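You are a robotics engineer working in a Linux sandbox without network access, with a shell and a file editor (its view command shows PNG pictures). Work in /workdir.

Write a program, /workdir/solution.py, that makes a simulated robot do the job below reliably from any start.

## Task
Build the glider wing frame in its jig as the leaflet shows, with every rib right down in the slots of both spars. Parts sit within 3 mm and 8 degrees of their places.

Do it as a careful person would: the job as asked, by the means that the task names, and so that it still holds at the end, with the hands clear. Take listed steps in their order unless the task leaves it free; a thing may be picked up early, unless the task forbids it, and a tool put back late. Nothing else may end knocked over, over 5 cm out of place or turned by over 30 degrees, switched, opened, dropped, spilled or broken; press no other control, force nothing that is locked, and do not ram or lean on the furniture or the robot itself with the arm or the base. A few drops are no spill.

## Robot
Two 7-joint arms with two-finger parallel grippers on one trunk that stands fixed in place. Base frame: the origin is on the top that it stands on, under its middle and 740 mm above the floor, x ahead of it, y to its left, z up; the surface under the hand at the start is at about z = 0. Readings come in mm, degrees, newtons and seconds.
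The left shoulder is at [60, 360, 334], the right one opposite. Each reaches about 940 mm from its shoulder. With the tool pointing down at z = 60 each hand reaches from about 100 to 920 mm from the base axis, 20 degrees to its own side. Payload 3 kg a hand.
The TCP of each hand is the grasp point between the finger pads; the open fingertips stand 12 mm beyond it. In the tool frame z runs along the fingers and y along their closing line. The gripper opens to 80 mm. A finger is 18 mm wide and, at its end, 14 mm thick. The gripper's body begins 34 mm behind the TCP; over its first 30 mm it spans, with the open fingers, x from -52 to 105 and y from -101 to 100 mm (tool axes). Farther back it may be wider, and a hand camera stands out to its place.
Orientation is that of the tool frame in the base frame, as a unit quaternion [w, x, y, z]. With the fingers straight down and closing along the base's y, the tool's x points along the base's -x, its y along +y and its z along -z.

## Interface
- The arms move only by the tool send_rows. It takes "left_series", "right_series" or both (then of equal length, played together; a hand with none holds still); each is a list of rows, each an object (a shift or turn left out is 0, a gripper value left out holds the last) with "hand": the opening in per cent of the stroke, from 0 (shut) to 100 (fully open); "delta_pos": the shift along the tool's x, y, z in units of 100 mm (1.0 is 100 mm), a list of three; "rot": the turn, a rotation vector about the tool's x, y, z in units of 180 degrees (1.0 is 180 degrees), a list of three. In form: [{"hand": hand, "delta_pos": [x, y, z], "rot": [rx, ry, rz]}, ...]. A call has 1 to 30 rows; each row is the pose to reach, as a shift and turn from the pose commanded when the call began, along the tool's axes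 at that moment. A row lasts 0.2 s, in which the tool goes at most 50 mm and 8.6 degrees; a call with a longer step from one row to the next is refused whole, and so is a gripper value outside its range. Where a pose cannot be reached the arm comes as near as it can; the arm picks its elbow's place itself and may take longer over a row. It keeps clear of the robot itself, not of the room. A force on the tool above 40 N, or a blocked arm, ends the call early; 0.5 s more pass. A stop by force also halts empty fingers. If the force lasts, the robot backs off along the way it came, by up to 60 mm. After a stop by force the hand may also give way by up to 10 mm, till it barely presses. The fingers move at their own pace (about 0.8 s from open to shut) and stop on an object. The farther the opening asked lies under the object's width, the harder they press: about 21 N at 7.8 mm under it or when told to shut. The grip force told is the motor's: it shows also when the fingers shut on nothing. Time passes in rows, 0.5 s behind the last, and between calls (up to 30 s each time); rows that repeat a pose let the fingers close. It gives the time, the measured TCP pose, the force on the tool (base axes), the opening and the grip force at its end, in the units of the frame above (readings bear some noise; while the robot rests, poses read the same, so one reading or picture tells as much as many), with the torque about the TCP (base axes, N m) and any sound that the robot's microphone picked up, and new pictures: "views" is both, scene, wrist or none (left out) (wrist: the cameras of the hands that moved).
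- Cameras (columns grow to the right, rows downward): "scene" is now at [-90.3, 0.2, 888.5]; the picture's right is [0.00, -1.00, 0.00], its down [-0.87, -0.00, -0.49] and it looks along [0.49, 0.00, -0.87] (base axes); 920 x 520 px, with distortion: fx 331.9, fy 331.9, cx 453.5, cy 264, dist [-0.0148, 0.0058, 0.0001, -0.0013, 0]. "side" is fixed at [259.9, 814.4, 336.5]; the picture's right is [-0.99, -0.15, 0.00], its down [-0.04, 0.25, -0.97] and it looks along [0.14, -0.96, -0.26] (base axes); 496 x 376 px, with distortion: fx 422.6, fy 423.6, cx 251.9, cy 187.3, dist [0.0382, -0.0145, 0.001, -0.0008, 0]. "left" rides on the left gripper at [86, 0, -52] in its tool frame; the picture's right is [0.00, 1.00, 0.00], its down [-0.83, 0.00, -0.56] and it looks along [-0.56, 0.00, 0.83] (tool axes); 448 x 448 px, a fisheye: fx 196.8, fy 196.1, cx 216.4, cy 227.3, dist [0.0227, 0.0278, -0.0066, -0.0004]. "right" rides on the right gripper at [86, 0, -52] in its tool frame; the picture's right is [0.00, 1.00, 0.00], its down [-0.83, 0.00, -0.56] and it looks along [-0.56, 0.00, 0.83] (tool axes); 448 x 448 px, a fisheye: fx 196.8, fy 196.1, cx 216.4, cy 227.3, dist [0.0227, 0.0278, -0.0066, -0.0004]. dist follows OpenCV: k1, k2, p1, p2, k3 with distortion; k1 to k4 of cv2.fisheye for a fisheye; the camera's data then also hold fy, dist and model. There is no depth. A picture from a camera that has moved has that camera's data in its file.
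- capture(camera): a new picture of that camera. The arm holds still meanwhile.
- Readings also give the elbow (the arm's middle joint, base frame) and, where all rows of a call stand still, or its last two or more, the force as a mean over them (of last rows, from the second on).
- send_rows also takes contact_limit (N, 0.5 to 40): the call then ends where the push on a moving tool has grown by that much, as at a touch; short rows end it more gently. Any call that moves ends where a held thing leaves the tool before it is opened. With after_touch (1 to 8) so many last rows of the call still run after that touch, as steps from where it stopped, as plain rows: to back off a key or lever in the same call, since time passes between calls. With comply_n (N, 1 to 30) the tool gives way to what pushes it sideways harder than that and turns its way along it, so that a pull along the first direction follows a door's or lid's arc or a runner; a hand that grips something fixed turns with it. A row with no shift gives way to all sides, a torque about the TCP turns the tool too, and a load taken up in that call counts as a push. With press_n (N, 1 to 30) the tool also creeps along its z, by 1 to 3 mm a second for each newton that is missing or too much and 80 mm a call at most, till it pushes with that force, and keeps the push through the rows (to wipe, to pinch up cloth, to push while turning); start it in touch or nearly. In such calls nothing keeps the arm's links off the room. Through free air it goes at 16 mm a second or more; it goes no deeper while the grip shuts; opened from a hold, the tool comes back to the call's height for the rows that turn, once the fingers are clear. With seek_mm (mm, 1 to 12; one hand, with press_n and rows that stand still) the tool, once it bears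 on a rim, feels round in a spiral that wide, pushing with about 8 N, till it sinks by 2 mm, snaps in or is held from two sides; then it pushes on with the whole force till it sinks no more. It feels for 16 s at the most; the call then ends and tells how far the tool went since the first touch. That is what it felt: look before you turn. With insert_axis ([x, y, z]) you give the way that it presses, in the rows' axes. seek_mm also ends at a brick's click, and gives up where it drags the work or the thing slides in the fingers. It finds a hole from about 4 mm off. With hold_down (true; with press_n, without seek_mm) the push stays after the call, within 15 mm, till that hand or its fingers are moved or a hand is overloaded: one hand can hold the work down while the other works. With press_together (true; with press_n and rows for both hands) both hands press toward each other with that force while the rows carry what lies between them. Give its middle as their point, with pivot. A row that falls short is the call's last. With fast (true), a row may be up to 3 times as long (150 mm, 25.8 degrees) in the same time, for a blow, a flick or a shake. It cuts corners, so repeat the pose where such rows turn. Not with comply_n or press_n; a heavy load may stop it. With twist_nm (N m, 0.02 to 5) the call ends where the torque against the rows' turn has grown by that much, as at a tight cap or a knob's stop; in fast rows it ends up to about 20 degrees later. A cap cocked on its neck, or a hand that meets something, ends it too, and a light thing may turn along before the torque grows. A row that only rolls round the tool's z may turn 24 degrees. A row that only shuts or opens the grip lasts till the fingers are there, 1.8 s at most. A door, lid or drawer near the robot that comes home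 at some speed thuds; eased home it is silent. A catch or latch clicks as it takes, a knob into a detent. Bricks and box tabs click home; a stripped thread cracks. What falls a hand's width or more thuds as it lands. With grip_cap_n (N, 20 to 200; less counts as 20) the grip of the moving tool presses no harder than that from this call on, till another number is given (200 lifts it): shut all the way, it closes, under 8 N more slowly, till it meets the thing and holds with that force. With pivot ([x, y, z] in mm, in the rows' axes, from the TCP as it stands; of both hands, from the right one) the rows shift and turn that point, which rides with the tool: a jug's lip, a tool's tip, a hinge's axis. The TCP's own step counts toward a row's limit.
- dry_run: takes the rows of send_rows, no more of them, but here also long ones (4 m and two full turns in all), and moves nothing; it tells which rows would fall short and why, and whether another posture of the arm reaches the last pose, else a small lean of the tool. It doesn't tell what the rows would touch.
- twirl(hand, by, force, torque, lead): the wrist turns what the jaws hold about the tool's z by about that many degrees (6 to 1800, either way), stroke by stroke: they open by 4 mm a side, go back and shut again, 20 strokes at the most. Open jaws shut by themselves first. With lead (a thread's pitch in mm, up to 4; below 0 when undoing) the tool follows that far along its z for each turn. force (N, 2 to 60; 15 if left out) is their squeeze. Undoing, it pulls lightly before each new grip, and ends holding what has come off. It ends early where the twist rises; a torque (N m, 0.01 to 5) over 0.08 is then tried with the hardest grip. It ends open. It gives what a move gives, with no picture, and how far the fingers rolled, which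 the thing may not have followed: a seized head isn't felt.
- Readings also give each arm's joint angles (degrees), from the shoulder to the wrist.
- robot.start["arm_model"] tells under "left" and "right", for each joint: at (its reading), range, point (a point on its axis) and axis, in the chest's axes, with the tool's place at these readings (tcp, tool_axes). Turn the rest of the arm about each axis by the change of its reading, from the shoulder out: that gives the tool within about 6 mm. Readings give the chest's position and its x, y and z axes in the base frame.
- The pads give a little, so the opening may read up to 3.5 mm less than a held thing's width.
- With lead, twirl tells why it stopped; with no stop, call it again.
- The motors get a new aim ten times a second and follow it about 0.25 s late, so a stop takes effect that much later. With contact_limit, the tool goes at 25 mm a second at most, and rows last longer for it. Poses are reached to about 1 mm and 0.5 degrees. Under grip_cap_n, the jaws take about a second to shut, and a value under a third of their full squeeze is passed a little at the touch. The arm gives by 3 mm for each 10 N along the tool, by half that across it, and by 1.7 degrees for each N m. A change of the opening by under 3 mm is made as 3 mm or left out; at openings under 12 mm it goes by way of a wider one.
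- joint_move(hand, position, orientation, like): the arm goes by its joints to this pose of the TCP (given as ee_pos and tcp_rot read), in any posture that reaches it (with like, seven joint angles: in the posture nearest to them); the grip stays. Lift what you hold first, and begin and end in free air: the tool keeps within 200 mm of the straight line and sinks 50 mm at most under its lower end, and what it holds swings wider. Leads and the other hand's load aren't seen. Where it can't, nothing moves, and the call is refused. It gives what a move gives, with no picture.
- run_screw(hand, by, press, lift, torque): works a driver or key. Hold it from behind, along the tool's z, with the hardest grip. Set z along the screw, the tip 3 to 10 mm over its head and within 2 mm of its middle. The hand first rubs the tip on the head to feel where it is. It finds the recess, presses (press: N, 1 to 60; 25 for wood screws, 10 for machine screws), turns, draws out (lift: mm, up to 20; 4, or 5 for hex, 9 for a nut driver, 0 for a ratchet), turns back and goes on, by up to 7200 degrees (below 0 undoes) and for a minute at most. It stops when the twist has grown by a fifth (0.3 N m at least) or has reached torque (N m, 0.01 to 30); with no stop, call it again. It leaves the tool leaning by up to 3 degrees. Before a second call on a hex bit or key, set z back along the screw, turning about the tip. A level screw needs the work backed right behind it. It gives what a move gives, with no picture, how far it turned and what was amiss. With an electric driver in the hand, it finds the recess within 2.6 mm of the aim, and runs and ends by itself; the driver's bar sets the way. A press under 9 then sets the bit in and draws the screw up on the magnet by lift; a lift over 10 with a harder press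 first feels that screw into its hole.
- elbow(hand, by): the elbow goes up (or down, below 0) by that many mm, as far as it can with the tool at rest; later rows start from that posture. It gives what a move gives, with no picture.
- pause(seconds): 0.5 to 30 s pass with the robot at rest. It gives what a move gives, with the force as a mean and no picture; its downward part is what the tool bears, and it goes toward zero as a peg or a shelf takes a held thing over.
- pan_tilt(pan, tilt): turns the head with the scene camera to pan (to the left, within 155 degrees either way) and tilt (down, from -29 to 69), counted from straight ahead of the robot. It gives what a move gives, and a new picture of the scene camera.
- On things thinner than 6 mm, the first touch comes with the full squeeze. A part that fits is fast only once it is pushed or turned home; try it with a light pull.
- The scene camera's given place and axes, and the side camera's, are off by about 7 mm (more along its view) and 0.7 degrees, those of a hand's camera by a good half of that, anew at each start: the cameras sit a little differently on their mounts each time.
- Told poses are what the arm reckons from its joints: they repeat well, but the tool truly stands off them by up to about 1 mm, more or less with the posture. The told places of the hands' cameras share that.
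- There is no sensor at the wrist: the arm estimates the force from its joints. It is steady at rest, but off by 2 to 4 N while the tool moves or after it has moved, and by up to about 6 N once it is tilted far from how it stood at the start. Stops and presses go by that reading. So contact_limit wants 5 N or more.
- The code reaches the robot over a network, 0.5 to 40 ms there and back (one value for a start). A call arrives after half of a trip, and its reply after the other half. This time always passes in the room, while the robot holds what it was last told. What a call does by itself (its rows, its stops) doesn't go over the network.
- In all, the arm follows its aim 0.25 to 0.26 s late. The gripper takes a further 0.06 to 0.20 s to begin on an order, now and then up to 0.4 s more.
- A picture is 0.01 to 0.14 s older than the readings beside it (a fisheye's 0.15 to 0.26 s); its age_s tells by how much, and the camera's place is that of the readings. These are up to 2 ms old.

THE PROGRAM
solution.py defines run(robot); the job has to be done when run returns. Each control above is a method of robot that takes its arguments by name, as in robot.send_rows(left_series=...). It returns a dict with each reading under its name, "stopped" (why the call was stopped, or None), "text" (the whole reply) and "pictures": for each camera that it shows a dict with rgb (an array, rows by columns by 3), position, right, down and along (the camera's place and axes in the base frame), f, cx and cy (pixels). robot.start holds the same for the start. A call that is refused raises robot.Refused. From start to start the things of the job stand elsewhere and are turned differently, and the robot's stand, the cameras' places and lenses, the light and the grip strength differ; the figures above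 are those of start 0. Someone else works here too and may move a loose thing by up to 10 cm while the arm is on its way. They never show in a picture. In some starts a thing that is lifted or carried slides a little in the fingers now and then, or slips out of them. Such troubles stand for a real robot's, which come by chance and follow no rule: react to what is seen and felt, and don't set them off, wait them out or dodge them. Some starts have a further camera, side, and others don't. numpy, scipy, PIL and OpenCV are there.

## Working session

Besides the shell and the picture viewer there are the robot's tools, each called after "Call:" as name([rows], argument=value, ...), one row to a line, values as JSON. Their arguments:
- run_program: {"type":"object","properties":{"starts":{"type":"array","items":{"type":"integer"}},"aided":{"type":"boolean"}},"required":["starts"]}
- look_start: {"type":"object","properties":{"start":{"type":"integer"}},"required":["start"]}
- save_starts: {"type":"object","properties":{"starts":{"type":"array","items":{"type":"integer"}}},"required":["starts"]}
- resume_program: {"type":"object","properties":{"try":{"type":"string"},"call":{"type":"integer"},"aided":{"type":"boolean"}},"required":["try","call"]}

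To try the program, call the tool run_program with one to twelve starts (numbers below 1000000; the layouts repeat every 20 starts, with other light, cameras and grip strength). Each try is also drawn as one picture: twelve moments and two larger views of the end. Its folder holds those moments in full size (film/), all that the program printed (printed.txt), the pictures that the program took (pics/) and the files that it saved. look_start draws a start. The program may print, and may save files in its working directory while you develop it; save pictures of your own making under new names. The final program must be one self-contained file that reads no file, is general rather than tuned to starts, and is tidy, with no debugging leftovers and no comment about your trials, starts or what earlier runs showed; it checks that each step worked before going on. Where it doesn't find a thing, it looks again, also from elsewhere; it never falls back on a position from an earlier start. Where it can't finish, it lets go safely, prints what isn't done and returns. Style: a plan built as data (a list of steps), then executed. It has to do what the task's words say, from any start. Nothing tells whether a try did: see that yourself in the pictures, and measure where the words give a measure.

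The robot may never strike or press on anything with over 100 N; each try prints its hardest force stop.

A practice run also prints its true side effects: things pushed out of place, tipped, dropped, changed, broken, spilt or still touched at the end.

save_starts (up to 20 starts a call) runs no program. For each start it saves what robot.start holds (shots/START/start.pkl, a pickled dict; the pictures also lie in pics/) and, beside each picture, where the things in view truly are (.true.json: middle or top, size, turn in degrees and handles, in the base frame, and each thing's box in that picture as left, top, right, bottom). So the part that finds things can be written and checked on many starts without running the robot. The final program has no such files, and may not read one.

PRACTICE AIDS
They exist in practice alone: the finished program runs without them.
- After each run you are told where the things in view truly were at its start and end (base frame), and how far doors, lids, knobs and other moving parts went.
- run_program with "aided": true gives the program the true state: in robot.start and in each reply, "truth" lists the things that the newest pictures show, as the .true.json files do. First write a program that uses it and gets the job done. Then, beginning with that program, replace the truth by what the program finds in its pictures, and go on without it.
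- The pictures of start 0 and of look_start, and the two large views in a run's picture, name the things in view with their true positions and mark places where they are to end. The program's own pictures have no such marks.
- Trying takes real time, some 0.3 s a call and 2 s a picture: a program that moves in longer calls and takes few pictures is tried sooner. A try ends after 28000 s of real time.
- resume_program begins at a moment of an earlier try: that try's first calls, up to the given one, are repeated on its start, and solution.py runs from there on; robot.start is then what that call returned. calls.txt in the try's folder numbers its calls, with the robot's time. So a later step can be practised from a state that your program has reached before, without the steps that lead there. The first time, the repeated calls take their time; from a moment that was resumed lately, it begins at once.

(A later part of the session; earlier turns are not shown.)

```bash
cd /workdir; wc -l src/*; cat src/a_geometry.py src/b_vision.py
```

```text
  195 src/a_geometry.py
  330 src/b_vision.py
  208 src/c_kit.py
  158 src/d_arm.py
  663 src/e_bench.py
   51 src/f_plan.py
 1605 total
import copy
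import itertools
from dataclasses import dataclass

import cv2
import numpy as np
from scipy.ndimage import gaussian_filter1d
from scipy.optimize import least_squares
from scipy.spatial import ConvexHull
from scipy.spatial.transform import Rotation
from scipy.stats import qmc

# ---------------------------------------------------------------- geometry (mm, degrees)

X, Y, Z = np.eye(3)


def turn(axis, degrees):
    return Rotation.from_rotvec(np.radians(degrees) * np.asarray(axis, float)).as_matrix()


def unit(v):
    return v / (np.linalg.norm(v, axis=-1, keepdims=True) + 1e-12)


def dot(a, b):
    return np.einsum('...i,...i', a, b)


def ramp(value, low, high):
    return np.clip((value - low) / (high - low), 0, 1)


class Pose:
    """A rigid motion: first the turn R, then the shift p."""

    def __init__(self, p=(0, 0, 0), R=np.eye(3)):
        self.p, self.R = np.array(p, float), np.array(R, float)

    def __call__(self, points):
        return np.asarray(points, float) @ self.R.T + self.p

    def __mul__(self, other):
        return Pose(self(other.p), self.R @ other.R)

    def inv(self):
        return Pose(-self.R.T @ self.p, self.R.T)

    def shifted(self, by):
        return Pose(self.p + by, self.R)

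    def nudged(self, step):
        """Moved along and about its own axes: three shifts, three turns."""
        return self * Pose(step[:3], Rotation.from_rotvec(np.radians(step[3:6])).as_matrix())

    def to(self, other):
        """The step for nudged() that leads to the other pose."""
        d = self.inv() * other
        return np.r_[d.p, np.degrees(Rotation.from_matrix(d.R).as_rotvec())]

    def off(self, other):
        """Distance and angle to the other pose."""
        return np.linalg.norm(self.to(other).reshape(2, 3), axis=1)

    @property
    def yaw(self):
        return float(np.degrees(np.arctan2(self.R[1, 0], self.R[0, 0])))


class Prism:
    """An outline in its frame's x-z plane (counter-clockwise), drawn out along y from y0 to y1."""

    def __init__(self, outline, y0, y1, frame=Pose()):
        self.outline, self.frame = np.array(outline, float), frame
        self.low = np.insert(self.outline.min(0), 1, y0)
        self.high = np.insert(self.outline.max(0), 1, y1)
        self.hull = ConvexHull(self.outline).equations
        self.mask = np.zeros(np.ceil((self.high - self.low)[::-2] * 4 + 9).astype(int), np.uint8)
        cv2.fillPoly(self.mask, [np.round((self.outline - self.low[::2] + 1) * 64).astype(np.int32)], 1, shift=4)
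        self.mask = cv2.erode(self.mask, np.ones((3, 3), np.uint8))

    def blocks(self, start, end):
        """Which of the sight lines from the points start to the point end pass through it."""
        way = np.where(np.abs(end - start) < 1e-6, 1e-6, end - start)
        a, b = (self.low + 0.2 - start) / way, (self.high - 0.2 - start) / way
        enter, leave = np.minimum(a, b).max(1).clip(0), np.maximum(a, b).min(1).clip(None, 1)
        hit = enter < leave
        if hit.any():
            t = enter[hit, None] + (leave - enter)[hit, None] * np.linspace(0, 1, 24)
            inside = start[hit, None] + way[hit, None] * t[..., None]
            cell = np.round((inside - self.low + 1) * 4).astype(int)
            hit[hit] = self.mask[cell[..., 2], cell[..., 0]].any(1)
        return hit

    def edges(self, spacing):
        """Rows of a point on an edge, the edge's direction and the normals of its two faces; and a weight for each row.

        A long straight edge weighs no more than one of 16 points.
        """
        corners = np.insert(self.outline, 1, 0, axis=1)
        sides = np.roll(corners, -1, 0) - corners
        normals = np.cross(Y, unit(sides))
        y0, y1 = self.low[1], self.high[1]
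        edges = []
        for corner, side, normal, before in zip(corners, sides, normals, np.roll(normals, 1, 0)):
            n = int(round(np.linalg.norm(side) / spacing))
            edges += [[(corner + (i + 0.5) / n * side + y * Y, unit(side), normal, s * Y) for i in range(n)] for y, s in ((y0, -1), (y1, 1))]
            n = max(int(12.5 / spacing), int(round((y1 - y0) / spacing)), 1)
            edges.append([(corner + y * Y, Y, normal, before) for y in np.linspace(y0, y1, n + 2)[1:-1]])
        rows = np.array([row for edge in edges for row in edge]) @ self.frame.R.T
        rows[:, 0] += self.frame.p
        return rows, [min(1, 16 / len(edge)) for edge in edges for _ in edge]

    def skin(self, spacing):
        """Points spread evenly over the surface, and the normals there."""
        def spread(width, height):
            return qmc.Halton(2, scramble=False).random(int(width * height / spacing**2)) * (width, height)

        size, corners = self.high - self.low, np.insert(np.r_[self.outline, self.outline[:1]], 1, 0, axis=1)
        sides = np.diff(corners, axis=0)
        begins = np.r_[0, np.cumsum(np.linalg.norm(sides, axis=1))]
        rows = [((self.low[0] + x, y, self.low[2] + z), s * Y) for x, z in spread(*size[::2]) if self.mask[int(4 * z + 4.5), int(4 * x + 4.5)]
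                for y, s in ((self.low[1], -1), (self.high[1], 1))]
        for way, y in spread(begins[-1], size[1]):
            n = np.searchsorted(begins, way, side='right') - 1
            rows.append((corners[n] + (way - begins[n]) * unit(sides[n]) + (self.low[1] + y) * Y, np.cross(Y, unit(sides[n]))))
        points, normals = np.array(rows).transpose(1, 0, 2)
        return self.frame(points), normals @ self.frame.R.T


def box(x0, x1, y0, y1, z0, z1, frame=Pose()):
    return Prism([(x0, z0), (x1, z0), (x1, z1), (x0, z1)], y0, y1, frame)


class Shape:
    """A body made of prisms, with points along its edges."""

    def __init__(self, *prisms, spacing=2.5):
        self.prisms = prisms
        rows, self.weight = map(np.concatenate, zip(*[prism.edges(spacing) for prism in prisms]))
        self.points, self.along, self.face_a, self.face_b = rows.transpose(1, 0, 2)

    def lengthwise(self):
        """The shape for a view along it: edges that run with the view, close to its middle, do not count."""
        return self.weighted((np.abs(self.along[:, 1]) > 0.9) | (np.abs(self.points[:, 1]) > 10))

    def crosswise(self):
        """The shape with more weight on its slots and ends, which tell which way round it lies."""
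        return self.weighted(1 + 2 * (np.abs(self.along[:, 0]) < 0.5))

    def weighted(self, factors):
        shape = copy.copy(self)
        shape.weight = self.weight * factors
        return shape


def joined(bodies):
    """One shape made of the bodies, a list of (shape, pose)."""
    return Shape(*[Prism(p.outline, p.low[1], p.high[1], pose * p.frame) for shape, pose in bodies for p in shape.prisms])


def hidden(points, eye, bodies):
    """Which points are hidden from the eye by the bodies."""
    out = np.zeros(len(points), bool)
    for shape, pose in bodies:
        for prism in shape.prisms:
            back = (pose * prism.frame).inv()
            out |= prism.blocks(back(points), back(eye))
    return out


def clearance(points, bodies):
    """About the least distance from the points to the hulls of the bodies' prisms; below 0 where they overlap."""
    least = np.inf
    for shape, pose in bodies:
        for prism in shape.prisms:
            local = (pose * prism.frame).inv()(points)
            beyond = np.maximum(prism.low - local, local - prism.high)
            to_box = np.linalg.norm(beyond.clip(0), axis=1) + beyond.max(1).clip(None, 0)
            if to_box.min() < least:
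                least = min(least, np.maximum(to_box, (local[:, ::2] @ prism.hull[:, :2].T + prism.hull[:, 2]).max(1)).min())
    return least


def between(start, end, pace, turn_pace):
    """Evenly spaced poses from start (left out) to end, at most pace and turn_pace apart."""
    step = start.to(end)
    count = int(np.ceil(max(*(start.off(end) / (pace, turn_pace)), 1)))
    return [start.nudged(step * (n + 1) / count) for n in range(count)]


def path(start, goals, pace, turn_pace):
    return [pose for a, b in zip((start, *goals), goals) for pose in between(a, b, pace, turn_pace)]


# ---------------------------------------------------------------- vision


@dataclass(frozen=True)
class Paint:
    """A colour: its tint under white light, and its brightness against the surroundings."""
    tint: tuple
    leeway: float
    darkest: float = 0.0
    brightest: float = 99.0

    @property
    def needs_light(self):
        """Whether it is told by being brighter than the table, which holds only on faces that look up."""
        return self.darkest > 1


class View:
    """A picture in linear light, with its lens and the camera's pose (axes: right, down, along)."""

    def __init__(self, picture):
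        self.pose = Pose(picture['position'], np.c_[picture['right'], picture['down'], picture['along']])
        self.focal = np.array([picture['f'], picture.get('fy', picture['f'])])
        self.centre = np.array([picture['cx'], picture['cy']])
        self.dist = np.asarray(picture['dist'], float)
        self.fisheye = picture.get('model') == 'fisheye'
        self.rgb = np.asarray(picture['rgb'], np.uint8)
        self.light = cv2.GaussianBlur((self.rgb.astype(np.float32) / 255) ** 2.2, (0, 0), 0.7) + 5e-4
        self.covers = []

    def project(self, points):
        x, y, z = np.moveaxis(self.pose.inv()(points), -1, 0)
        k = self.dist
        if self.fisheye:
            r = np.hypot(x, y) + 1e-9
            t = np.minimum(np.arctan2(r, z), 1.6)
            s = t * (1 + t**2 * (k[0] + t**2 * (k[1] + t**2 * (k[2] + t**2 * k[3])))) / r
            u, v = x * s, y * s
        else:
            x, y = (np.clip(c / np.maximum(z, 1.0), -2, 2) for c in (x, y))
            r2 = x * x + y * y
            s = 1 + r2 * (k[0] + r2 * (k[1] + r2 * k[4]))
            u = x * s + 2 * k[2] * x * y + k[3] * (r2 + 2 * x * x)
            v = y * s + k[2] * (r2 + 2 * y * y) + 2 * k[3] * x * y
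        return np.stack([u, v], -1) * self.focal + self.centre

    def inside(self, pixels):
        height, width = self.rgb.shape[:2]
        ok = (pixels > 3).all(-1) & (pixels < (width - 4, height - 4)).all(-1)
        return ok & (np.linalg.norm(pixels - self.centre, axis=-1) < (1.1 if self.fisheye else 2) * self.focal[0])

    def shows(self, points, bodies):
        """Which points are in the picture and hidden neither by the hand nor by the bodies."""
        ok = self.inside(self.project(points))
        ok[ok] = ~hidden(points[ok], self.pose.p, self.covers + bodies)
        return ok

    def read(self, pixels, image):
        """The image's values at these pixels, in the pixels' shape."""
        flat = pixels.reshape(-1, 2).astype(np.float32)
        grid = np.resize(flat, (len(flat) // 1024 + 1, 1024, 2))
        values = cv2.remap(image, grid, None, cv2.INTER_LINEAR, borderMode=cv2.BORDER_REPLICATE)
        return values.reshape(grid.shape[0] * 1024, -1)[:len(flat)].reshape(pixels.shape[:-1] + image.shape[2:])

    def likeness(self, paint):
        """An image, 0 to 1, of how much each pixel looks like the paint."""
        level = self.light.mean(2)
        tint = self.light / level[..., None]
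        greyish = (np.ptp(tint, axis=2) < 0.8) & (tint[..., 1] < 1.1) & (level > 0.01) & (level < 0.8)
        tint = tint / np.median(tint[greyish], axis=0)
        tint = tint / tint.mean(2, keepdims=True) - 1
        wanted = np.array(paint.tint) - 1
        strength = np.clip(tint @ wanted / (wanted @ wanted + 1e-6), 0.65, 1.5)
        miss = np.linalg.norm(tint - strength[..., None] * wanted, axis=2)
        window = 2 * int(70 * self.focal[0] / max(self.pose.p[2] * 1.2, 100)) + 1
        table = np.where(greyish, level, np.median(level[greyish]))
        around = cv2.medianBlur((255 * table ** (1 / 2.2)).astype(np.uint8), window)
        contrast = level / ((around / 255) ** 2.2 + 1e-3)
        lit = ramp(contrast, 0.7 * paint.darkest, paint.darkest + 1e-3) * ramp(-contrast, -1.8 * paint.brightest, -paint.brightest)
        return (lit * np.exp(-((miss / paint.leeway) ** 2))).astype(np.float32)

    def uncovered(self, bodies):
        """An image that is 0 where the hand or the bodies are, and 1 elsewhere."""
        height, width = self.rgb.shape[:2]
        pixels = np.stack(np.meshgrid(np.arange(1.0, width + 1, 3), np.arange(1.0, height + 1, 3)), -1)
        lens = cv2.fisheye if self.fisheye else cv2
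        rays = lens.undistortPoints(((pixels - self.centre) / self.focal).reshape(-1, 1, 2), np.eye(3), self.dist)[:, 0]
        far = self.pose(2000 * unit(np.c_[rays, np.ones(len(rays))]))
        free = ~hidden(far, self.pose.p, self.covers + bodies).reshape(pixels.shape[:2])
        return cv2.erode(free.repeat(3, 0).repeat(3, 1)[:height, :width].astype(np.uint8), np.ones((3, 3), np.uint8))

    def evidence(self, paint, bodies):
        """An image of three layers, all 0 on the bodies: for or against the paint, and twice the direction of edges as cosine and sine."""
        light = 116 * self.light / (cv2.GaussianBlur(self.light.mean(2), (0, 0), 4)[..., None] + 0.004) ** 0.55
        down, right = np.gradient(light, axis=(0, 1))
        double = ((right + 1j * down) ** 2).sum(2)
        double *= ramp(np.abs(double) ** 0.5, 1.5, 5) / (np.abs(double) + 1e-6)
        shown = self.uncovered(bodies) * self.inside(np.indices(double.shape[::-1]).T)
        return (np.dstack([self.likeness(paint) - 0.35, double.real, double.imag]) * shown[..., None]).astype(np.float32)


def sweep(views, paint, probes, others, centre, span, cell, yaws, lifts=(0,)):
    """Slides a pattern of probes (x, y, z, weight) over the table, within span of the centre.

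    Returns the peaks, best first, as (score, pose).
    """
    images = [view.likeness(paint) * view.uncovered(others) for view in views]
    n, margin = int(span / cell), int(np.hypot(*probes[:, :2].T).max() / cell) + 2
    ticks = cell * np.arange(-n - margin, n + margin + 1)
    ground = np.stack(np.meshgrid(centre[0] + ticks, centre[1] + ticks, [0.0], indexing='ij'), -1)[:, :, 0]
    layers = {}

    def layer(z):
        if z not in layers:
            pixels = [view.project(ground + z * Z) for view in views]
            inside = [view.inside(p) for view, p in zip(views, pixels)]
            total = sum(view.read(p, image) * ok for view, p, image, ok in zip(views, pixels, images, inside))
            layers[z] = (total / np.maximum(sum(inside), 1)).astype(np.float32)
        return layers[z]

    poses = list(itertools.product(lifts, yaws))
    best, which = np.full((2 * n + 1,) * 2, -9, np.float32), np.zeros((2 * n + 1,) * 2, int)
    for number, (lift, yaw) in enumerate(poses):
        score = np.zeros_like(best)
        cells = np.round(probes[:, :3] @ turn(Z, yaw).T[:, :2] / cell).astype(int) + margin
        for (i, j), (z, weight) in zip(cells, probes[:, 2:]):
            score = cv2.scaleAdd(layer(cell * round((z + lift) / cell))[i:i + 2 * n + 1, j:j + 2 * n + 1], weight, score)
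        which[score > best] = number
        best = np.maximum(best, score)
    peaks = np.argwhere((best == cv2.dilate(best, np.ones((9, 9), np.uint8))) & (best > 0.1))
    found = []
    for i, j in sorted(peaks, key=lambda ij: -best[tuple(ij)])[:60]:
        lift, yaw = poses[which[i, j]]
        found.append((float(best[i, j]), Pose(ground[i + margin, j + margin] + lift * Z, turn(Z, yaw))))
    return found


def settle(kind, pose, views, maps, spread, rounds):
    """Draws poses of a part about this one, round by round nearer to those in which it covers its paint and lies on edges.

    maps: what View.evidence() gives for each view. spread: how far each of the six steps, about the part's middle, may be off.
    Returns the merit and the pose.
    """
    draw, mean, scatter = np.random.default_rng(0), np.zeros(6), np.diag(np.square(spread))
    centred, shape, some = pose * Pose(kind.middle), kind.shape.crosswise(), slice(None, None, len(kind.shape.points) // 150 | 1)
    for _ in range(rounds):
        steps = draw.multivariate_normal(mean, scatter, 150)
        turns = (centred.R @ Rotation.from_rotvec(np.radians(steps[:, 3:])).as_matrix()).transpose(0, 2, 1)
        skin, edge = ((points - kind.middle) @ turns + centred(steps[:, None, :3]) for points in (kind.skin[0], shape.points[some]))
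        facing, along, face_a, face_b = (vectors @ turns for vectors in (kind.skin[1], shape.along[some], shape.face_a[some], shape.face_b[some]))
        merit = 0.05 * edge[..., 2].min(1).clip(None, 0)
        telling = ramp(facing[..., 2], 0.2, 0.6) if kind.paint.needs_light else 1
        for view, evidence in zip(views, maps):
            painted = telling * dot(facing, unit(view.pose.p - skin)).clip(0) * view.read(view.project(skin), evidence)[..., 0]
            a, b = (dot(face, unit(view.pose.p - edge)) > 0 for face in (face_a, face_b))
            pixels = view.project(edge)
            u, v = np.moveaxis(unit(view.project(edge + along) - pixels), -1, 0)
            _, cos, sin = np.moveaxis(view.read(pixels, evidence), -1, 0)
            weight = shape.weight[some] * ((a != b) + 0.3 * (a & b))
            merit += (3 * painted.mean(1) + (weight * ((v * v - u * u) * cos - 2 * u * v * sin)).sum(1) / weight.sum(1)) / len(views)
        best = np.argsort(-merit)[:20]
        mean, scatter = steps[best].mean(0), 0.7 * np.cov(steps[best].T) + 0.3 * scatter
    return merit[best].mean(), centred.nudged(mean) * Pose(-kind.middle)


def image_normals(view, points, along):
    pixels = view.project(points)
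    tangent = unit(view.project(points + 0.2 * along) - pixels)
    return pixels, np.stack([-tangent[..., 1], tangent[..., 0]], -1)


def summit(values, steps, best):
    """Where each row of values peaks, to a fraction of a step, given the index best of its top."""
    left, top, right = (values[np.arange(len(best)), best + i] for i in (-1, 0, 1))
    return steps[best] + 0.5 * (steps[1] - steps[0]) * ((left - right) / (left - 2 * top + right - 1e-9)).clip(-1, 1), top


def profiles(view, pixels, normals, steps):
    """The light along each normal, scaled so that its differences count about as grey levels do."""
    light = view.read(pixels[:, None] + normals[:, None] * steps[:, None], view.light)
    return 116 * light / (light.mean((1, 2), keepdims=True) + 0.004) ** 0.55


def edge_profiles(view, pixels, normals, reach):
    """Offsets (px) along the normals, the change of colour at each, and where that change peaks."""
    steps = np.arange(-reach - 1.0, reach + 1.01, 0.5)
    light = profiles(view, pixels, normals, steps)
    slope = np.linalg.norm(light[:, 2:] - light[:, :-2], axis=2)
    peaks = np.pad((slope[:, 1:-1] >= slope[:, :-2]) & (slope[:, 1:-1] >= slope[:, 2:]), ((0, 0), (1, 1)))
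    return steps[1:-1], slope, peaks


def find_edges(view, pixels, normals, reach):
    """Offset (px) and strength of the best colour edge along each normal."""
    steps, slope, peaks = edge_profiles(view, pixels, normals, reach)
    merit = peaks * np.sqrt(slope) * np.exp(-0.5 * (steps / reach) ** 2)
    offset, strength = summit(slope, steps, merit.argmax(1).clip(1))
    return offset, strength * peaks.any(1)


def find_lines(view, pixels, normals, reach):
    """Offset (px) and strength of the clearest thin line along each normal."""
    steps = np.arange(-reach - 4.0, reach + 4.01, 0.5)
    beside = normals[:, ::-1] * (1, -1)
    light = gaussian_filter1d(np.mean([profiles(view, pixels + s * beside, normals, steps) for s in (-1, 0, 1)], 0), 2, axis=1)
    mid = light[:, 7:-7]
    ridge = np.sqrt(((mid - light[:, :-14]) * (mid - light[:, 14:])).sum(2).clip(0))
    return summit(ridge, steps[7:-7], ridge[:, 1:-1].argmax(1) + 1)


def seen_edges(shape, pose, view, others):
    """The shape's edge points that the view shows.

    Returns their pixels, their outward normals, how far each of the six steps moves them along these,
    which of them lie on the silhouette, and their weights.
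    """
    sight = unit(pose.inv()(view.pose.p) - shape.points)
    a, b = (sight * shape.face_a).sum(1), (sight * shape.face_b).sum(1)
    rim = (a > 0) != (b > 0)
    crease = (np.minimum(a, b) > 0.2) & ((shape.face_a * shape.face_b).sum(1) < 0.6)
    index = np.flatnonzero((rim | crease) & (np.abs((sight * shape.along).sum(1)) < 0.97))
    index = index[view.shows(pose(shape.points[index] + 0.4 * sight[index]), [(shape, pose)] + others)]
    points = shape.points[index]
    pixels, normals = image_normals(view, pose(points), shape.along[index] @ pose.R.T)
    outward = view.project(pose(points + 0.1 * (shape.face_a + shape.face_b)[index])) - pixels
    normals[(normals * outward).sum(1) < 0] *= -1
    slope = [((view.project(pose.nudged(0.01 * e)(points)) - pixels) * normals).sum(1) / 0.01 for e in np.eye(6)]
    return pixels, normals, np.stack(slope, 1), rim[index], shape.weight[index]


def align(shape, paint, pose, views, others, spans, blur=1.0, doubt=0.01):
    """Tries a grid of steps, up to spans either way, for the shape that lies best on edges and round the paint.

    doubt is what a step to the end of a span costs.
    """
    count = min(41, int(3e4 ** (1 / np.count_nonzero(spans)))) | 1
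    steps = np.array(list(itertools.product(*[np.linspace(-span, span, count if span else 1) for span in spans])), np.float32)
    score = -doubt * ((steps / np.maximum(spans, 1e-3)) ** 2).sum(1)
    for view in views:
        pixels, normals, slope, rim, worth = seen_edges(shape, pose, view, others)
        offsets, change, peaks = edge_profiles(view, pixels, normals, 40)
        painted = view.read(pixels[:, None] + normals[:, None] * offsets[:, None], view.likeness(paint))
        enclosed = rim[:, None] * (np.roll(painted, 4, 1) - np.roll(painted, -4, 1))
        merit = gaussian_filter1d(5 * blur * peaks * ramp(change, 2, 8) + 0.5 * enclosed, 2 * blur, axis=1)
        for row, moves in zip(merit * worth[:, None], slope):
            score += np.interp(steps @ moves, offsets, row) / max(worth.sum(), 50)
    return pose.nudged(steps[score.argmax()])


def refine(shape, pose, views, others, freedom, reaches=(3, 2, 2, 1.5, 1.5)):
    """Fits the shape's edges to the views. freedom: how far each of the six steps may be off.

    Returns the pose and the share of its edges that the views bear out.
    """
    first, freedom = pose, np.maximum(np.asarray(freedom, float), 1e-3)
    for reach in reaches:
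        found = []
        for view in views:
            pixels, normals, slope, _, worth = seen_edges(shape, pose, view, others)
            found.append((slope, worth, *find_edges(view, pixels, normals, reach)))
        slope, worth, offset, strength = map(np.concatenate, zip(*found))
        step, drift = np.zeros(6), first.to(pose)
        for _ in range(4):
            miss = offset - slope @ step
            weight = worth * ramp(strength, 2, 10) / (1 + (miss / (0.25 * reach)) ** 2) ** 2
            step = np.linalg.solve((slope.T * weight) @ slope + np.diag(freedom**-2), (slope.T * weight) @ offset - drift / freedom**2)
        pose = pose.nudged(step)
    return pose, worth[(np.abs(miss) < 0.8) & (strength > 3)].sum() / max(worth.sum(), 20 * len(views))


def make_out(kind, views, guesses, masks, others):
    """Looks for a part, however it lies, within two hands' widths of the first of the guesses.

    Returns poses that it may have, the likeliest first, each with how well it fits.
    """
    maps = [view.evidence(kind.paint, masks) for view in views]
    coarse, fine = ([cv2.GaussianBlur(image, (0, 0), blur) for image in maps] for blur in (2.5, 1))
    peaks = []
    for probes, lifts, count in ((kind.bar, range(4, 50, 8), 4), (kind.pattern - (*kind.middle, 0), range(12, 45, 8), 6)):
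        for _, peak in sweep(views, kind.paint, probes, masks, guesses[0](kind.middle), 150, 2, range(0, 180, 2), lifts)[:12]:
            if len(peaks) < count and all(np.linalg.norm(other.inv()(peak.p) * (0.3, 1, 0)) > 10 for other in peaks):
                peaks.append(peak)
    poses = guesses + [peak * Pose(-R @ kind.middle, R) for peak in peaks for R in kind.tumbles]
    spread = np.array((8, 4, 4, 15, 500 / kind.length, 500 / kind.length))
    for images, scale, rounds, keep in ((coarse, 1, 2, 16), (coarse, 0.7, 4, 6)):
        fits = sorted((settle(kind, pose, views, images, scale * spread, rounds) for pose in poses), key=lambda fit: -fit[0])
        poses = []
        for _, pose in fits:
            if len(poses) < keep and not any(kind.alike(pose, other) for other in poses):
                poses.append(pose)
    fits = []
    for pose in poses:
        pose = align(kind.painted, kind.paint, pose, views, others + [(kind.shape, pose)], (20, 0, 0, 0, 0, 0))
        merit, pose = settle(kind, pose, views, fine, 0.3 * spread, 6)
        pose, share = refine(kind.shape.crosswise(), pose, views, others, np.r_[2, 2, 2, spread[3:] / 3])
        fits.append((pose, (share + merit) / 2))
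    return sorted(fits, key=lambda fit: -fit[1])


def fit_lines(lines, pose, views, others, freedom, camera_freedom, reaches):
    """Fits printed lines (points, directions) to the views, and with them the camera's seat on its mount.

    The views' poses are corrected. Returns the pose and the share of the lines that was found.
    """
    leeway = np.maximum(np.r_[freedom, camera_freedom], 1e-3)
    told = [view.pose for view in views]

    def settle(steps):
        for view, at in zip(views, told):
            view.pose = at.nudged(steps[6:])
        return pose.nudged(steps[:6])

    def misses(steps):
        at = settle(steps)
        return np.concatenate([((view.project(at(points)) - pixels) * normals).sum(1) * weight
                               for view, (points, pixels, normals, weight) in zip(views, found)] + [0.2 * steps / leeway])

    steps = np.zeros(12)
    for reach in reaches:
        at, found = settle(steps), []
        for view in views:
            points, along = (a[view.shows(at(lines[0]), others)] for a in lines)
            pixels, normals = image_normals(view, at(points), along @ at.R.T)
            offset, strength = find_lines(view, pixels, normals, reach)
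            found.append((points, pixels + offset[:, None] * normals, normals, ramp(strength, 1, 4)))
        steps = least_squares(misses, steps, x_scale=leeway, loss='cauchy', f_scale=reach / 6, max_nfev=25).x
    matched = (np.abs(misses(steps)[:-12]) < 0.8) & (np.concatenate([f[3] for f in found]) > 0.5)
    return settle(steps), matched.sum() / max(len(matched), 50)
```

```bash
cd /workdir; cat src/c_kit.py src/d_arm.py
```

```text
# ---------------------------------------------------------------- the kit, as measured

ORANGE = Paint((2.45, 0.49, 0.07), 0.35, darkest=0.25)
WHITE = Paint((1.0, 1.0, 1.0), 0.25, darkest=1.9)
BLUE = Paint((0.19, 0.65, 2.16), 0.4)
YELLOW = Paint((1.85, 1.1, 0.05), 0.25)
GREEN = Paint((0.7, 1.25, 1.05), 0.14)
LIGHT_WOOD = Paint((1.45, 1.02, 0.53), 0.2, darkest=0.4)
DARK_WOOD = Paint((1.74, 0.83, 0.43), 0.16, brightest=0.7)
BLACK = Paint((1.0, 1.0, 1.0), 0.45, brightest=0.35)
INK = Paint((0.85, 1.1, 1.05), 0.4, brightest=0.55)

# The jig's frame: the origin is on the board, in the middle of the main spar's line; x points to the rear spar.
BOARD_HEIGHT = 9.0
REAR_AT, TUBE_AT, TUBE_SEAT = 62.0, 22.0, 19.0
STATIONS = {30: 200, 90: 180, 150: 160}


def slot(at, width, mouth, floor):
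    """Outline of a slot with a chamfered mouth, as met when going round the part."""
    s = np.sign(floor - mouth)
    side = [(width / 2 + 0.8, mouth), (width / 2, mouth + 1.2 * s), (width / 2, floor)]
    return [(at - s * a, b) for a, b in side] + [(at + s * a, b) for a, b in side[::-1]]


def spar_shape(height):
    slots = [p for at in (150, 90, 30, -30, -90, -150) for p in slot(at, 6.8, height, height / 2)]
    return Shape(Prism([(-170, 0), (170, 0), (170, height)] + slots + [(-170, height)], -2.5, 2.5))


def rib_top(x, chord, height):
    """Height of a rib's upper edge at x behind its main notch."""
    s = np.clip(x / chord + 0.3, 0, 1)
    nose = 0.3 + 0.7 * np.sqrt(np.clip(1 - (1 - s / 0.3) ** 2, 0, 1))
    tail = 0.03 + 9.7 * (0.2969 * s**0.5 - 0.126 * s - 0.3516 * s**2 + 0.2843 * s**3 - 0.1015 * s**4)
    return height * np.where(s < 0.3, nose, tail) + np.interp(s, (0, 0.07, 0.25, 0.43, 0.8, 1), (-0.15, -0.4, 0, -0.25, 0, 0.4))


def rib_shape(chord, height):
    s = np.array([0, .004, .012, .025, .05, .08, .12, .17, .23, .3, .37, .45, .55, .65, .75, .85, .93, 1])
    x = (s - 0.3) * chord
    under = [(a, 0.3 * height * (1 - np.sqrt(1 - (1 - b / 0.17) ** 2))) for a, b in zip(x, s) if 0 < b < 0.18]
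    top = [(a, rib_top(a, chord, height)) for a in x[::-1] if abs(a - TUBE_AT) > 7]
    notch = slot(TUBE_AT, 8.8, rib_top(TUBE_AT, chord, height), TUBE_SEAT)
    top = [p for p in top if p[0] > TUBE_AT] + notch + [p for p in top if p[0] < TUBE_AT]
    return Shape(Prism(under + slot(0, 5.8, 0, 10.3) + slot(REAR_AT, 5.8, 0, 7.3) + [(x[-1], 0)] + top, -3, 3))


def strokes(*ends):
    """Points and directions along printed lines, each given by its two ends."""
    rows = [(p, unit(np.subtract(b, a))) for a, b in ends for p in np.linspace(a, b, int(np.linalg.norm(np.subtract(b, a)) / 5) + 1)]
    return np.array(rows).transpose(1, 0, 2)


def pattern(yes, no):
    """Probes for sweep(): places that have the paint, and places that have not."""
    return np.array([(*p, 1 / len(yes)) for p in yes] + [(*p, -1 / len(no)) for p in no])


def rectangle(x0, x1, y0, y1, z, step=20):
    xs, ys = (np.arange(a + step / 2, b, step) for a, b in ((x0, x1), (y0, y1)))
    return [(x, y, z) for x in xs for y in (y0, y1)] + [(x, y, z) for x in (x0, x1) for y in ys]


def top_pattern(shape):
    """Probes along the top of an upright part, beside it and beyond its ends."""
    x, y, z = shape.points.T
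    ridge = [(at, z[np.abs(x - at) < 4].max()) for at in np.linspace(x.min() + 4, x.max() - 4, 14)]
    beyond = [(at + s * d, top) for s, (at, top) in ((-1, ridge[0]), (1, ridge[-1])) for d in (11, 15, 19, 23)]

    def pairs(places, apart):
        return [(at, s * apart, top) for at, top in places for s in (-1, 1)]

    return pattern(pairs(ridge, 0.6 * y.max()), pairs(ridge[::2], y.max() + 7) + pairs(beyond, 0.6 * y.max()))


def borders(panels, scale):
    """Points along the borders of the leaflet's panels, drawn to this scale about their middles."""
    corners = np.array(panels, float)
    corners = scale * corners + (1 - scale) * corners.mean(1, keepdims=True)
    points = np.concatenate([corners + t * (np.roll(corners, 1, 1) - corners) for t in (0.2, 0.5, 0.8)])
    return SHEET(np.insert(points.reshape(-1, 2), 2, 0, axis=1))


JIG_SHAPE = Shape(box(-75, 155, -195, 195, -BOARD_HEIGHT, 0), spacing=20)
JIG_RIM = Shape(*[box(x, x + 5, -195, 195, -BOARD_HEIGHT, 0) for x in (-75, 150)], spacing=1000)
JIG_PATTERN = pattern(rectangle(-63, 143, -183, 183, 0, 40) + [(x, y, 0) for x in (-10, 10, 23, 52, 72, 85) for y in (-60, 0, 60)],
                      rectangle(-73, 153, -193, 193, 0, 40) + [(x, y, 0) for x in (0, REAR_AT) for y in range(-160, 161, 40)])
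JIG_LINES = strokes(*[((a, s * y, 0), (b, s * y, 0)) for y, chord in STATIONS.items() for s in (-1, 1)
                      for a, b in ((5 - 0.3 * chord, -8), (8, 54), (70, 0.7 * chord - 5))],
                    *[((x, a, 0), (x, b, 0)) for x in (0, REAR_AT) for a, b in ((-82, -38), (-22, 22), (38, 82))])

# The rails of the racks beside and behind the jig, which the fingers keep off.
RAILS = Shape(*[box(x0, x1, *sorted((s * y0, s * y1)), -BOARD_HEIGHT, top) for s in (-1, 1)
                for x0, x1, y0, y1, top in ((180, 280, 110, 130, 1), (54, 72, 241, 359, -1), (154, 172, 241, 359, -1))], spacing=20)

# Beyond the racks the hands stay above the height of a carton, and they never leave the bench sideways.
KEEP_OUT = Shape(*[box(-900, 900, *sorted((s * near, s * 1500)), -100, top) for s in (-1, 1) for near, top in ((415, 45), (475, 1500))],
                 spacing=1000)

# The leaflet's frame: the origin is on the table, under the middle of the sheet's foot; x points away from the reader.
SHEET = Pose((0, 0, 6), turn(Y, -60))
LEAFLET_SHAPE = Shape(box(0, 300, -210, 210, -120, 0, SHEET), box(0, 193, -210, 210, 0, 4), spacing=20)
DARK_PANELS = [[(225, 196), (262, 167), (226, 75), (190, 103)], [(50, 62), (86, 31), (50, -61), (14, -30)],
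               [(79, -75), (79, -192), (12, -192), (12, -75)]]
LEAFLET_PATTERN = pattern(borders(DARK_PANELS, 0.85), borders(DARK_PANELS, 1.15))


CUBE_TURNS = Rotation.create_group('O').as_matrix().round()


@dataclass(eq=False)
class Kind:
    """A kind of part. Its frame: x along it, y across it, z up from its underside."""
    name: str
    paint: Paint
    shape: Shape    # the first prism bears the paint
    count: int
    width: float    # between the fingers
    grip: tuple     # where the TCP is on it
    openings: tuple
    leans: tuple    # (pitch, roll) that the hand may have on it, the best first
    reversible: bool = True

    def __post_init__(self):
        self.painted = Shape(self.shape.prisms[0])
        self.pattern = top_pattern(self.painted)
        low, high = self.painted.points.min(0), self.painted.points.max(0)
        self.middle, self.length = (low + high) / 2, high[0] - low[0]
        self.skin = self.shape.prisms[0].skin(7)
        xs, beyond = np.linspace(-0.45, 0.45, 14) * self.length, [s * (self.length / 2 + d) for s in (-1, 1) for d in (10, 15, 20, 25)]
        self.bar = pattern([(x, 0, 0) for x in xs], [(x, y, 0) for x in xs[::2] for y in (-30, 30)] + [(x, 0, 0) for x in beyond])
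        self.slender = self.length > 100
        self.sides = [R for R in CUBE_TURNS if R[0, 0] or not self.slender]
        self.tumbles = [R @ turn(X if self.slender else Z, half) for R in self.sides if R[0, 0] >= 0 or not self.reversible for half in (0, 45)]
        self.stations = np.arange(10, self.length - (5 if self.reversible else 30), 16) - self.length / 2 if self.slender else [0]

    def turned(self, pose, yaw):
        """The pose turned about the part's middle."""
        return pose * Pose(self.middle - turn(Z, yaw) @ self.middle, turn(Z, yaw))

    def twins(self, pose):
        """The poses in which the part looks the same as in this one."""
        return [pose, self.turned(pose, 180)] if self.reversible else [pose]

    def upright(self, pose, ground=BOARD_HEIGHT):
        """The part standing at the height ground, with the place and the turn of this pose."""
        R = turn(Z, pose.yaw)
        return Pose((pose(self.middle) - R @ self.middle) * (1, 1, 0) + ground * Z, R)

    def apart(self, pose, other):
        """How far apart, seen from above, the part's middles are in two poses."""
        return np.linalg.norm((pose(self.middle) - other(self.middle))[:2])

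    def alike(self, pose, other):
        """Whether the part lies about the same in two poses, but for a shift along itself."""
        shift = (pose(self.middle) - other(self.middle)) @ pose.R
        return np.linalg.norm(shift[1:]) < 4 and any(twin.off(other)[1] < 15 for twin in self.twins(pose))

    def squared(self, pose):
        """The pose without a slight roll, which the fingers undo. Of a square part, any face will do for the top."""
        roll = np.degrees(np.arctan2(pose.R[2, 1], pose.R[2, 2]))
        lean, slight = ((roll + 45) % 90 - 45, 20) if self.middle[2] == self.width / 2 else (roll, 10)
        R = pose.R @ turn(X, lean * (abs(lean) > slight) - roll)
        return Pose(pose(self.middle) - R @ self.middle, R)

    def needs_turning(self, held):
        """Whether one hand alone cannot stand up a part that is held so."""
        return self.slender and held.R[2, 2] > -0.5

    def hold(self, R, station):
        """A hold with the tool's axes R, this far along the part from its middle.

        Returns the pose, in the part's frame, of fingertips that just reach both faces to be gripped; and the width between these.
        """
        tips = Pose(self.middle + station * X, R)
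        points = tips.inv()(self.shape.points)
        _, y, z = points[np.abs(points[:, 0]) < 9].T
        return tips * Pose((0, (y.min() + y.max()) / 2, max(z[y < y.min() + 1].min(), z[y > y.max() - 1].min()))), np.ptp(y)

    def next_hold(self, held):
        """The hold by which the other hand takes over a part that is held so: a quarter turn nearer its top. None if there is no room."""
        x, _, z = held.inv().R.T
        way = np.sign(x[0])
        station = held.inv().p[0] - self.middle[0] - way * (70 + 110 * max(0, way * z[0]))
        side = max((R for R in self.sides if R[0, 0] == way and abs(R[:, 2] @ z) < 0.5), key=lambda R: R[2, 2])
        return self.hold(side @ turn(Y, 180), station) if self.stations[0] <= station <= self.stations[-1] else None


def rib_kind(name, paint, chord, height):
    return Kind(name, paint, rib_shape(chord, height), 2, 6, (3.5, 0, 30), (20, 14), ((14, 0), (19, 0), (7, 0)), reversible=False)


ACROSS = Pose(R=turn(Z, 90))
ROLLS = tuple((0, side * roll) for roll in (0, 8, 14, 19, 23, 27) for side in (1, -1))
SADDLE_SHAPE = Shape(Prism([(-20, 0)] + slot(0, 5.8, 0, 15) + [(20, 0), (20, 17), (-20, 17)], -26, 26, ACROSS),
                     box(-10.5, 10.5, -6, 6, 17, 35), box(-15, 15, -6, 6, 17, 20), box(-14.5, 14.5, -2.5, 2.5, 38, 40))

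MAIN_SPAR = Kind('main spar', LIGHT_WOOD, spar_shape(20), 1, 5, (0, 0, 20), (22, 27, 16), ROLLS)
REAR_SPAR = Kind('rear spar', DARK_WOOD, spar_shape(14), 1, 5, (0, 0, 14), (22, 16), ROLLS)
ORANGE_RIB = rib_kind('orange rib', ORANGE, 200, 31)
WHITE_RIB = rib_kind('white rib', WHITE, 180, 29)
BLUE_RIB = rib_kind('blue rib', BLUE, 160, 27)
TUBE = Kind('carbon tube', BLACK, Shape(box(-170, 170, -4, 4, 0, 8)), 1, 8, (0, 0, 15), (18, 14, 12), ROLLS)
SADDLE = Kind('servo saddle', YELLOW, SADDLE_SHAPE, 1, 12, (0, 0, 34), (34,), ((0, 0), (10, 0), (-10, 0), (-20, 0)))
KINDS = [MAIN_SPAR, REAR_SPAR, ORANGE_RIB, WHITE_RIB, BLUE_RIB, TUBE, SADDLE]


# ---------------------------------------------------------------- the arms

HAND_POINTS = Shape(
    Prism([(-102, -100), (102, -100), (102, -48), (98, -39), (88, -33.5), (-88, -33.5), (-98, -39), (-102, -48)], -26, 26, ACROSS),
    Prism([(26, -100), (108, -85), (108, -45), (72, -45)], -15, 15),
    box(-54, -26, -16, 16, -84, -42),
    Prism([(50 * np.cos(a), 50 * np.sin(a)) for a in np.radians(range(0, 360, 45))], -260, -100, Pose(R=turn(X, 90))),
    spacing=12).points
WRIST_RADIUS = 140
HANDS_APART = 160
ROWS_TO_STOP = 3
FINGER_POINTS = Shape(Prism([(0, 12), (0, -34), (26, -34), (26, -28), (14, -5), (14, 12)], -9, 9, ACROSS), spacing=3).points


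def finger_points(opening):
    one = FINGER_POINTS + Y * opening / 2
    return np.r_[one, one * (1, -1, 1)]


def hand_cover(gap):
    """Palm and fingers as they hide things from the hand's camera, a little generous."""
    sections = [(11, gap / 2 - 0.3, gap / 2 + 17, -10, 13.5), (12, gap / 2 + 1, gap / 2 + 28, -36, -9)]
    fingers = [box(-half, half, *sorted((s * inner, s * outer)), z0, z1) for half, inner, outer, z0, z1 in sections for s in (-1, 1)]
    return Shape(*fingers, box(-30, 26, -104, 104, -110, -31), spacing=100)


def attitude(yaw=0, pitch=0, roll=0):
    """The tool pointing down, then turned and leant. Unturned, it has its camera on the robot's side."""
    return turn(Z, yaw) @ turn(Y, pitch) @ turn(X, roll) @ turn(Y, 180)


def heading(tool):
    return float(np.degrees(np.arctan2(-tool.R[0, 1], tool.R[1, 1])))


class Trouble(Exception):
    """Something did not go as planned."""


class Arm:
    """One arm: its readings, the pose it was last sent to, its camera and what it holds."""

    def __init__(self, robot, side):
        self.robot, self.side = robot, side
        self.sign = 1 if side == 'left' else -1
        self.shoulder, self.bias = np.array([60, 360 * self.sign, 334]), np.zeros(3)
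        self.read(robot.start)
        self.aim = self.pose
        self.mount = self.pose.inv() * View(robot.start['pictures'][side]).pose
        self.kind = self.held = self.dropped = None

    def read(self, reply):
        w, *xyz = reply[f'{self.side}_tcp_rot']
        self.pose = Pose(reply[f'{self.side}_ee_pos'] + self.bias, Rotation.from_quat([*xyz, w]).as_matrix())
        self.push = reply[f'{self.side}_force'][2]
        self.gap = reply[f'{self.side}_finger_gap']
        self.joints = list(reply[f'{self.side}_joint angles'])
        self.elbow_out = self.sign * (reply[f'{self.side}_elbow'][1] - self.shoulder[1])

    def correct(self, shift):
        """Shifts all readings, so that both arms agree on where things are."""
        self.bias, self.pose, self.aim = self.bias + shift, self.pose.shifted(shift), self.aim.shifted(shift)

    def twist(self, tool):
        """About the last joint's angle in this pose."""
        x, y, _ = tool.p - self.shoulder
        return (self.sign * (heading(tool) - np.degrees(np.arctan2(y, x))) + 225) % 360 - 225

    def wrist(self, tool):
        flange, axis = tool((0, 0, -210)), tool.R[:, 2]
        return flange + 88 * unit(np.cross(axis, np.cross(self.shoulder - flange, axis)))

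    def strain(self, tool):
        """By how many mm or degrees the pose lies outside the arm's easy reach, in which the upper arm hardly leans back."""
        reach, twist = self.wrist(tool) - self.shoulder, self.twist(tool)
        span = np.linalg.norm(reach)
        back = np.degrees(np.arcsin(reach[2] / span) + np.arccos(np.clip((span**2 - 47600) / (653 * span), -1, 1))) - 75
        return max(0, 235 - span, span - 690, back - 14, twist - 115, -195 - twist)

    def send(self, poses, opening=None, **options):
        """Sends the tool through the poses, one to a row, and returns the last reply."""
        hand, way = {} if opening is None else {'hand': opening / 0.8}, [self.aim] + poses
        for first in range(0, len(poses), 30):
            some = poses[first:first + 30]
            rows = [{'delta_pos': (step[:3] / 100).tolist(), 'rot': (step[3:] / 180).tolist(), **hand} for step in map(self.aim.to, some)]
            reply = self.robot.send_rows(**{f'{self.side}_series': rows}, **options)
            self.read(reply)
            self.aim = self.pose if reply['stopped'] else some[-1]
            if reply['stopped']:
                break
        if self.kind and self.gap < 2:
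            row = np.argmin([self.pose.off(pose)[0] for pose in way])
            self.dropped, self.kind = (self.kind, way[max(row - ROWS_TO_STOP, 0)] * self.held), None
            raise Trouble(f'the {self.dropped[0].name} has slipped out of the fingers')
        return reply

    def move(self, *goals, pace=45, opening=None, **options):
        """Moves through free air by way of the goals, and checks that the hand has arrived."""
        stopped = self.send(path(self.aim, goals, pace, 8), opening, **options)['stopped']
        if stopped or (self.aim.off(self.pose) > (4, 3)).any():
            self.aim = self.pose
            raise Trouble(f'the {self.side} hand did not arrive ({stopped or "out of reach"})')
        self.aim = self.aim.nudged(0.4 * self.aim.to(self.pose))

    def cruise(self, goals, pace, opening):
        """Moves a long way in stages, between which it keeps the elbow from swinging out."""
        poses = path(self.aim, goals, 0.9 * pace, 7.2)
        while poses:
            _, lift, roll = self.joints[:3]
            if self.elbow_out > 22 or (abs(roll) > 35 and lift < 20):
                self.unwind(20 if lift > 5 else 0)
            count = int(np.clip((45 - self.elbow_out) / 6, 3, 12))
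            self.move(*poses[:count], pace=pace, opening=opening)
            poses = poses[count:]

    def unwind(self, lean):
        """Turns the upper arm so that the elbow leans this far inward, away from the room's walls, when the arm reaches out."""
        swing, lift, roll = self.joints[:3]
        inward = lean * self.sign
        if abs(roll - inward) > 10:
            x, y, z, w = Rotation.from_matrix(self.aim.R).as_quat().tolist()
            self.read(self.robot.joint_move(hand=self.side, position=(self.aim.p - self.bias).tolist(), orientation=[w, x, y, z],
                                            like=[swing + roll - inward, lift, inward] + self.joints[3:]))

    def grip(self, opening):
        self.send([self.aim] * 4, opening)

    def let_go(self, opening, away):
        self.kind = None
        self.grip(opening)
        self.move(self.aim.shifted(2 * unit(away)), self.aim.shifted(away), pace=15)

    def look(self):
        view = View(self.send([self.aim] * 2, views='wrist')['pictures'][self.side])
        view.pose, view.covers = self.pose * self.mount, [(hand_cover(self.gap), self.pose)]
        return view

    def press(self, home, goal, force):
        """Sinks straight toward home, till goal mm above it or till it pushes with the force.

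        Under a push the arm gives outward from its shoulder, so the aim leans against that.
        Takes the push off again and returns the height reached.
        """
        rows, ease = (2, 0.5) if self.kind else (4, 2.0)
        free, drift, outward = self.push, np.zeros(3), unit((home.p - self.shoulder) * (1, 1, 0))
        asked = height = self.pose.p[2] - home.p[2]
        while height > goal + 0.7 and asked > goal - 12 and self.push - free < force:
            asked -= np.clip(min(height - goal, 0.3 * (force + 2 - self.push + free)), 1.2, 3)
            drift = (drift - 0.5 * (self.pose.p - home.p) * (1, 1, 0)).clip(-1, 1)
            step = self.aim.to(home.shifted(drift - 0.12 * max(self.push - free, 0) * outward + asked * Z))
            stopped = self.send([self.aim.nudged(step * (n + 1) / rows) for n in range(rows)])['stopped']
            height = min(height, self.pose.p[2] - home.p[2])
            if stopped:
                break
        self.send(between(self.aim, Pose(self.pose.p + ease * Z, self.aim.R), 3, 8))
        return height
```

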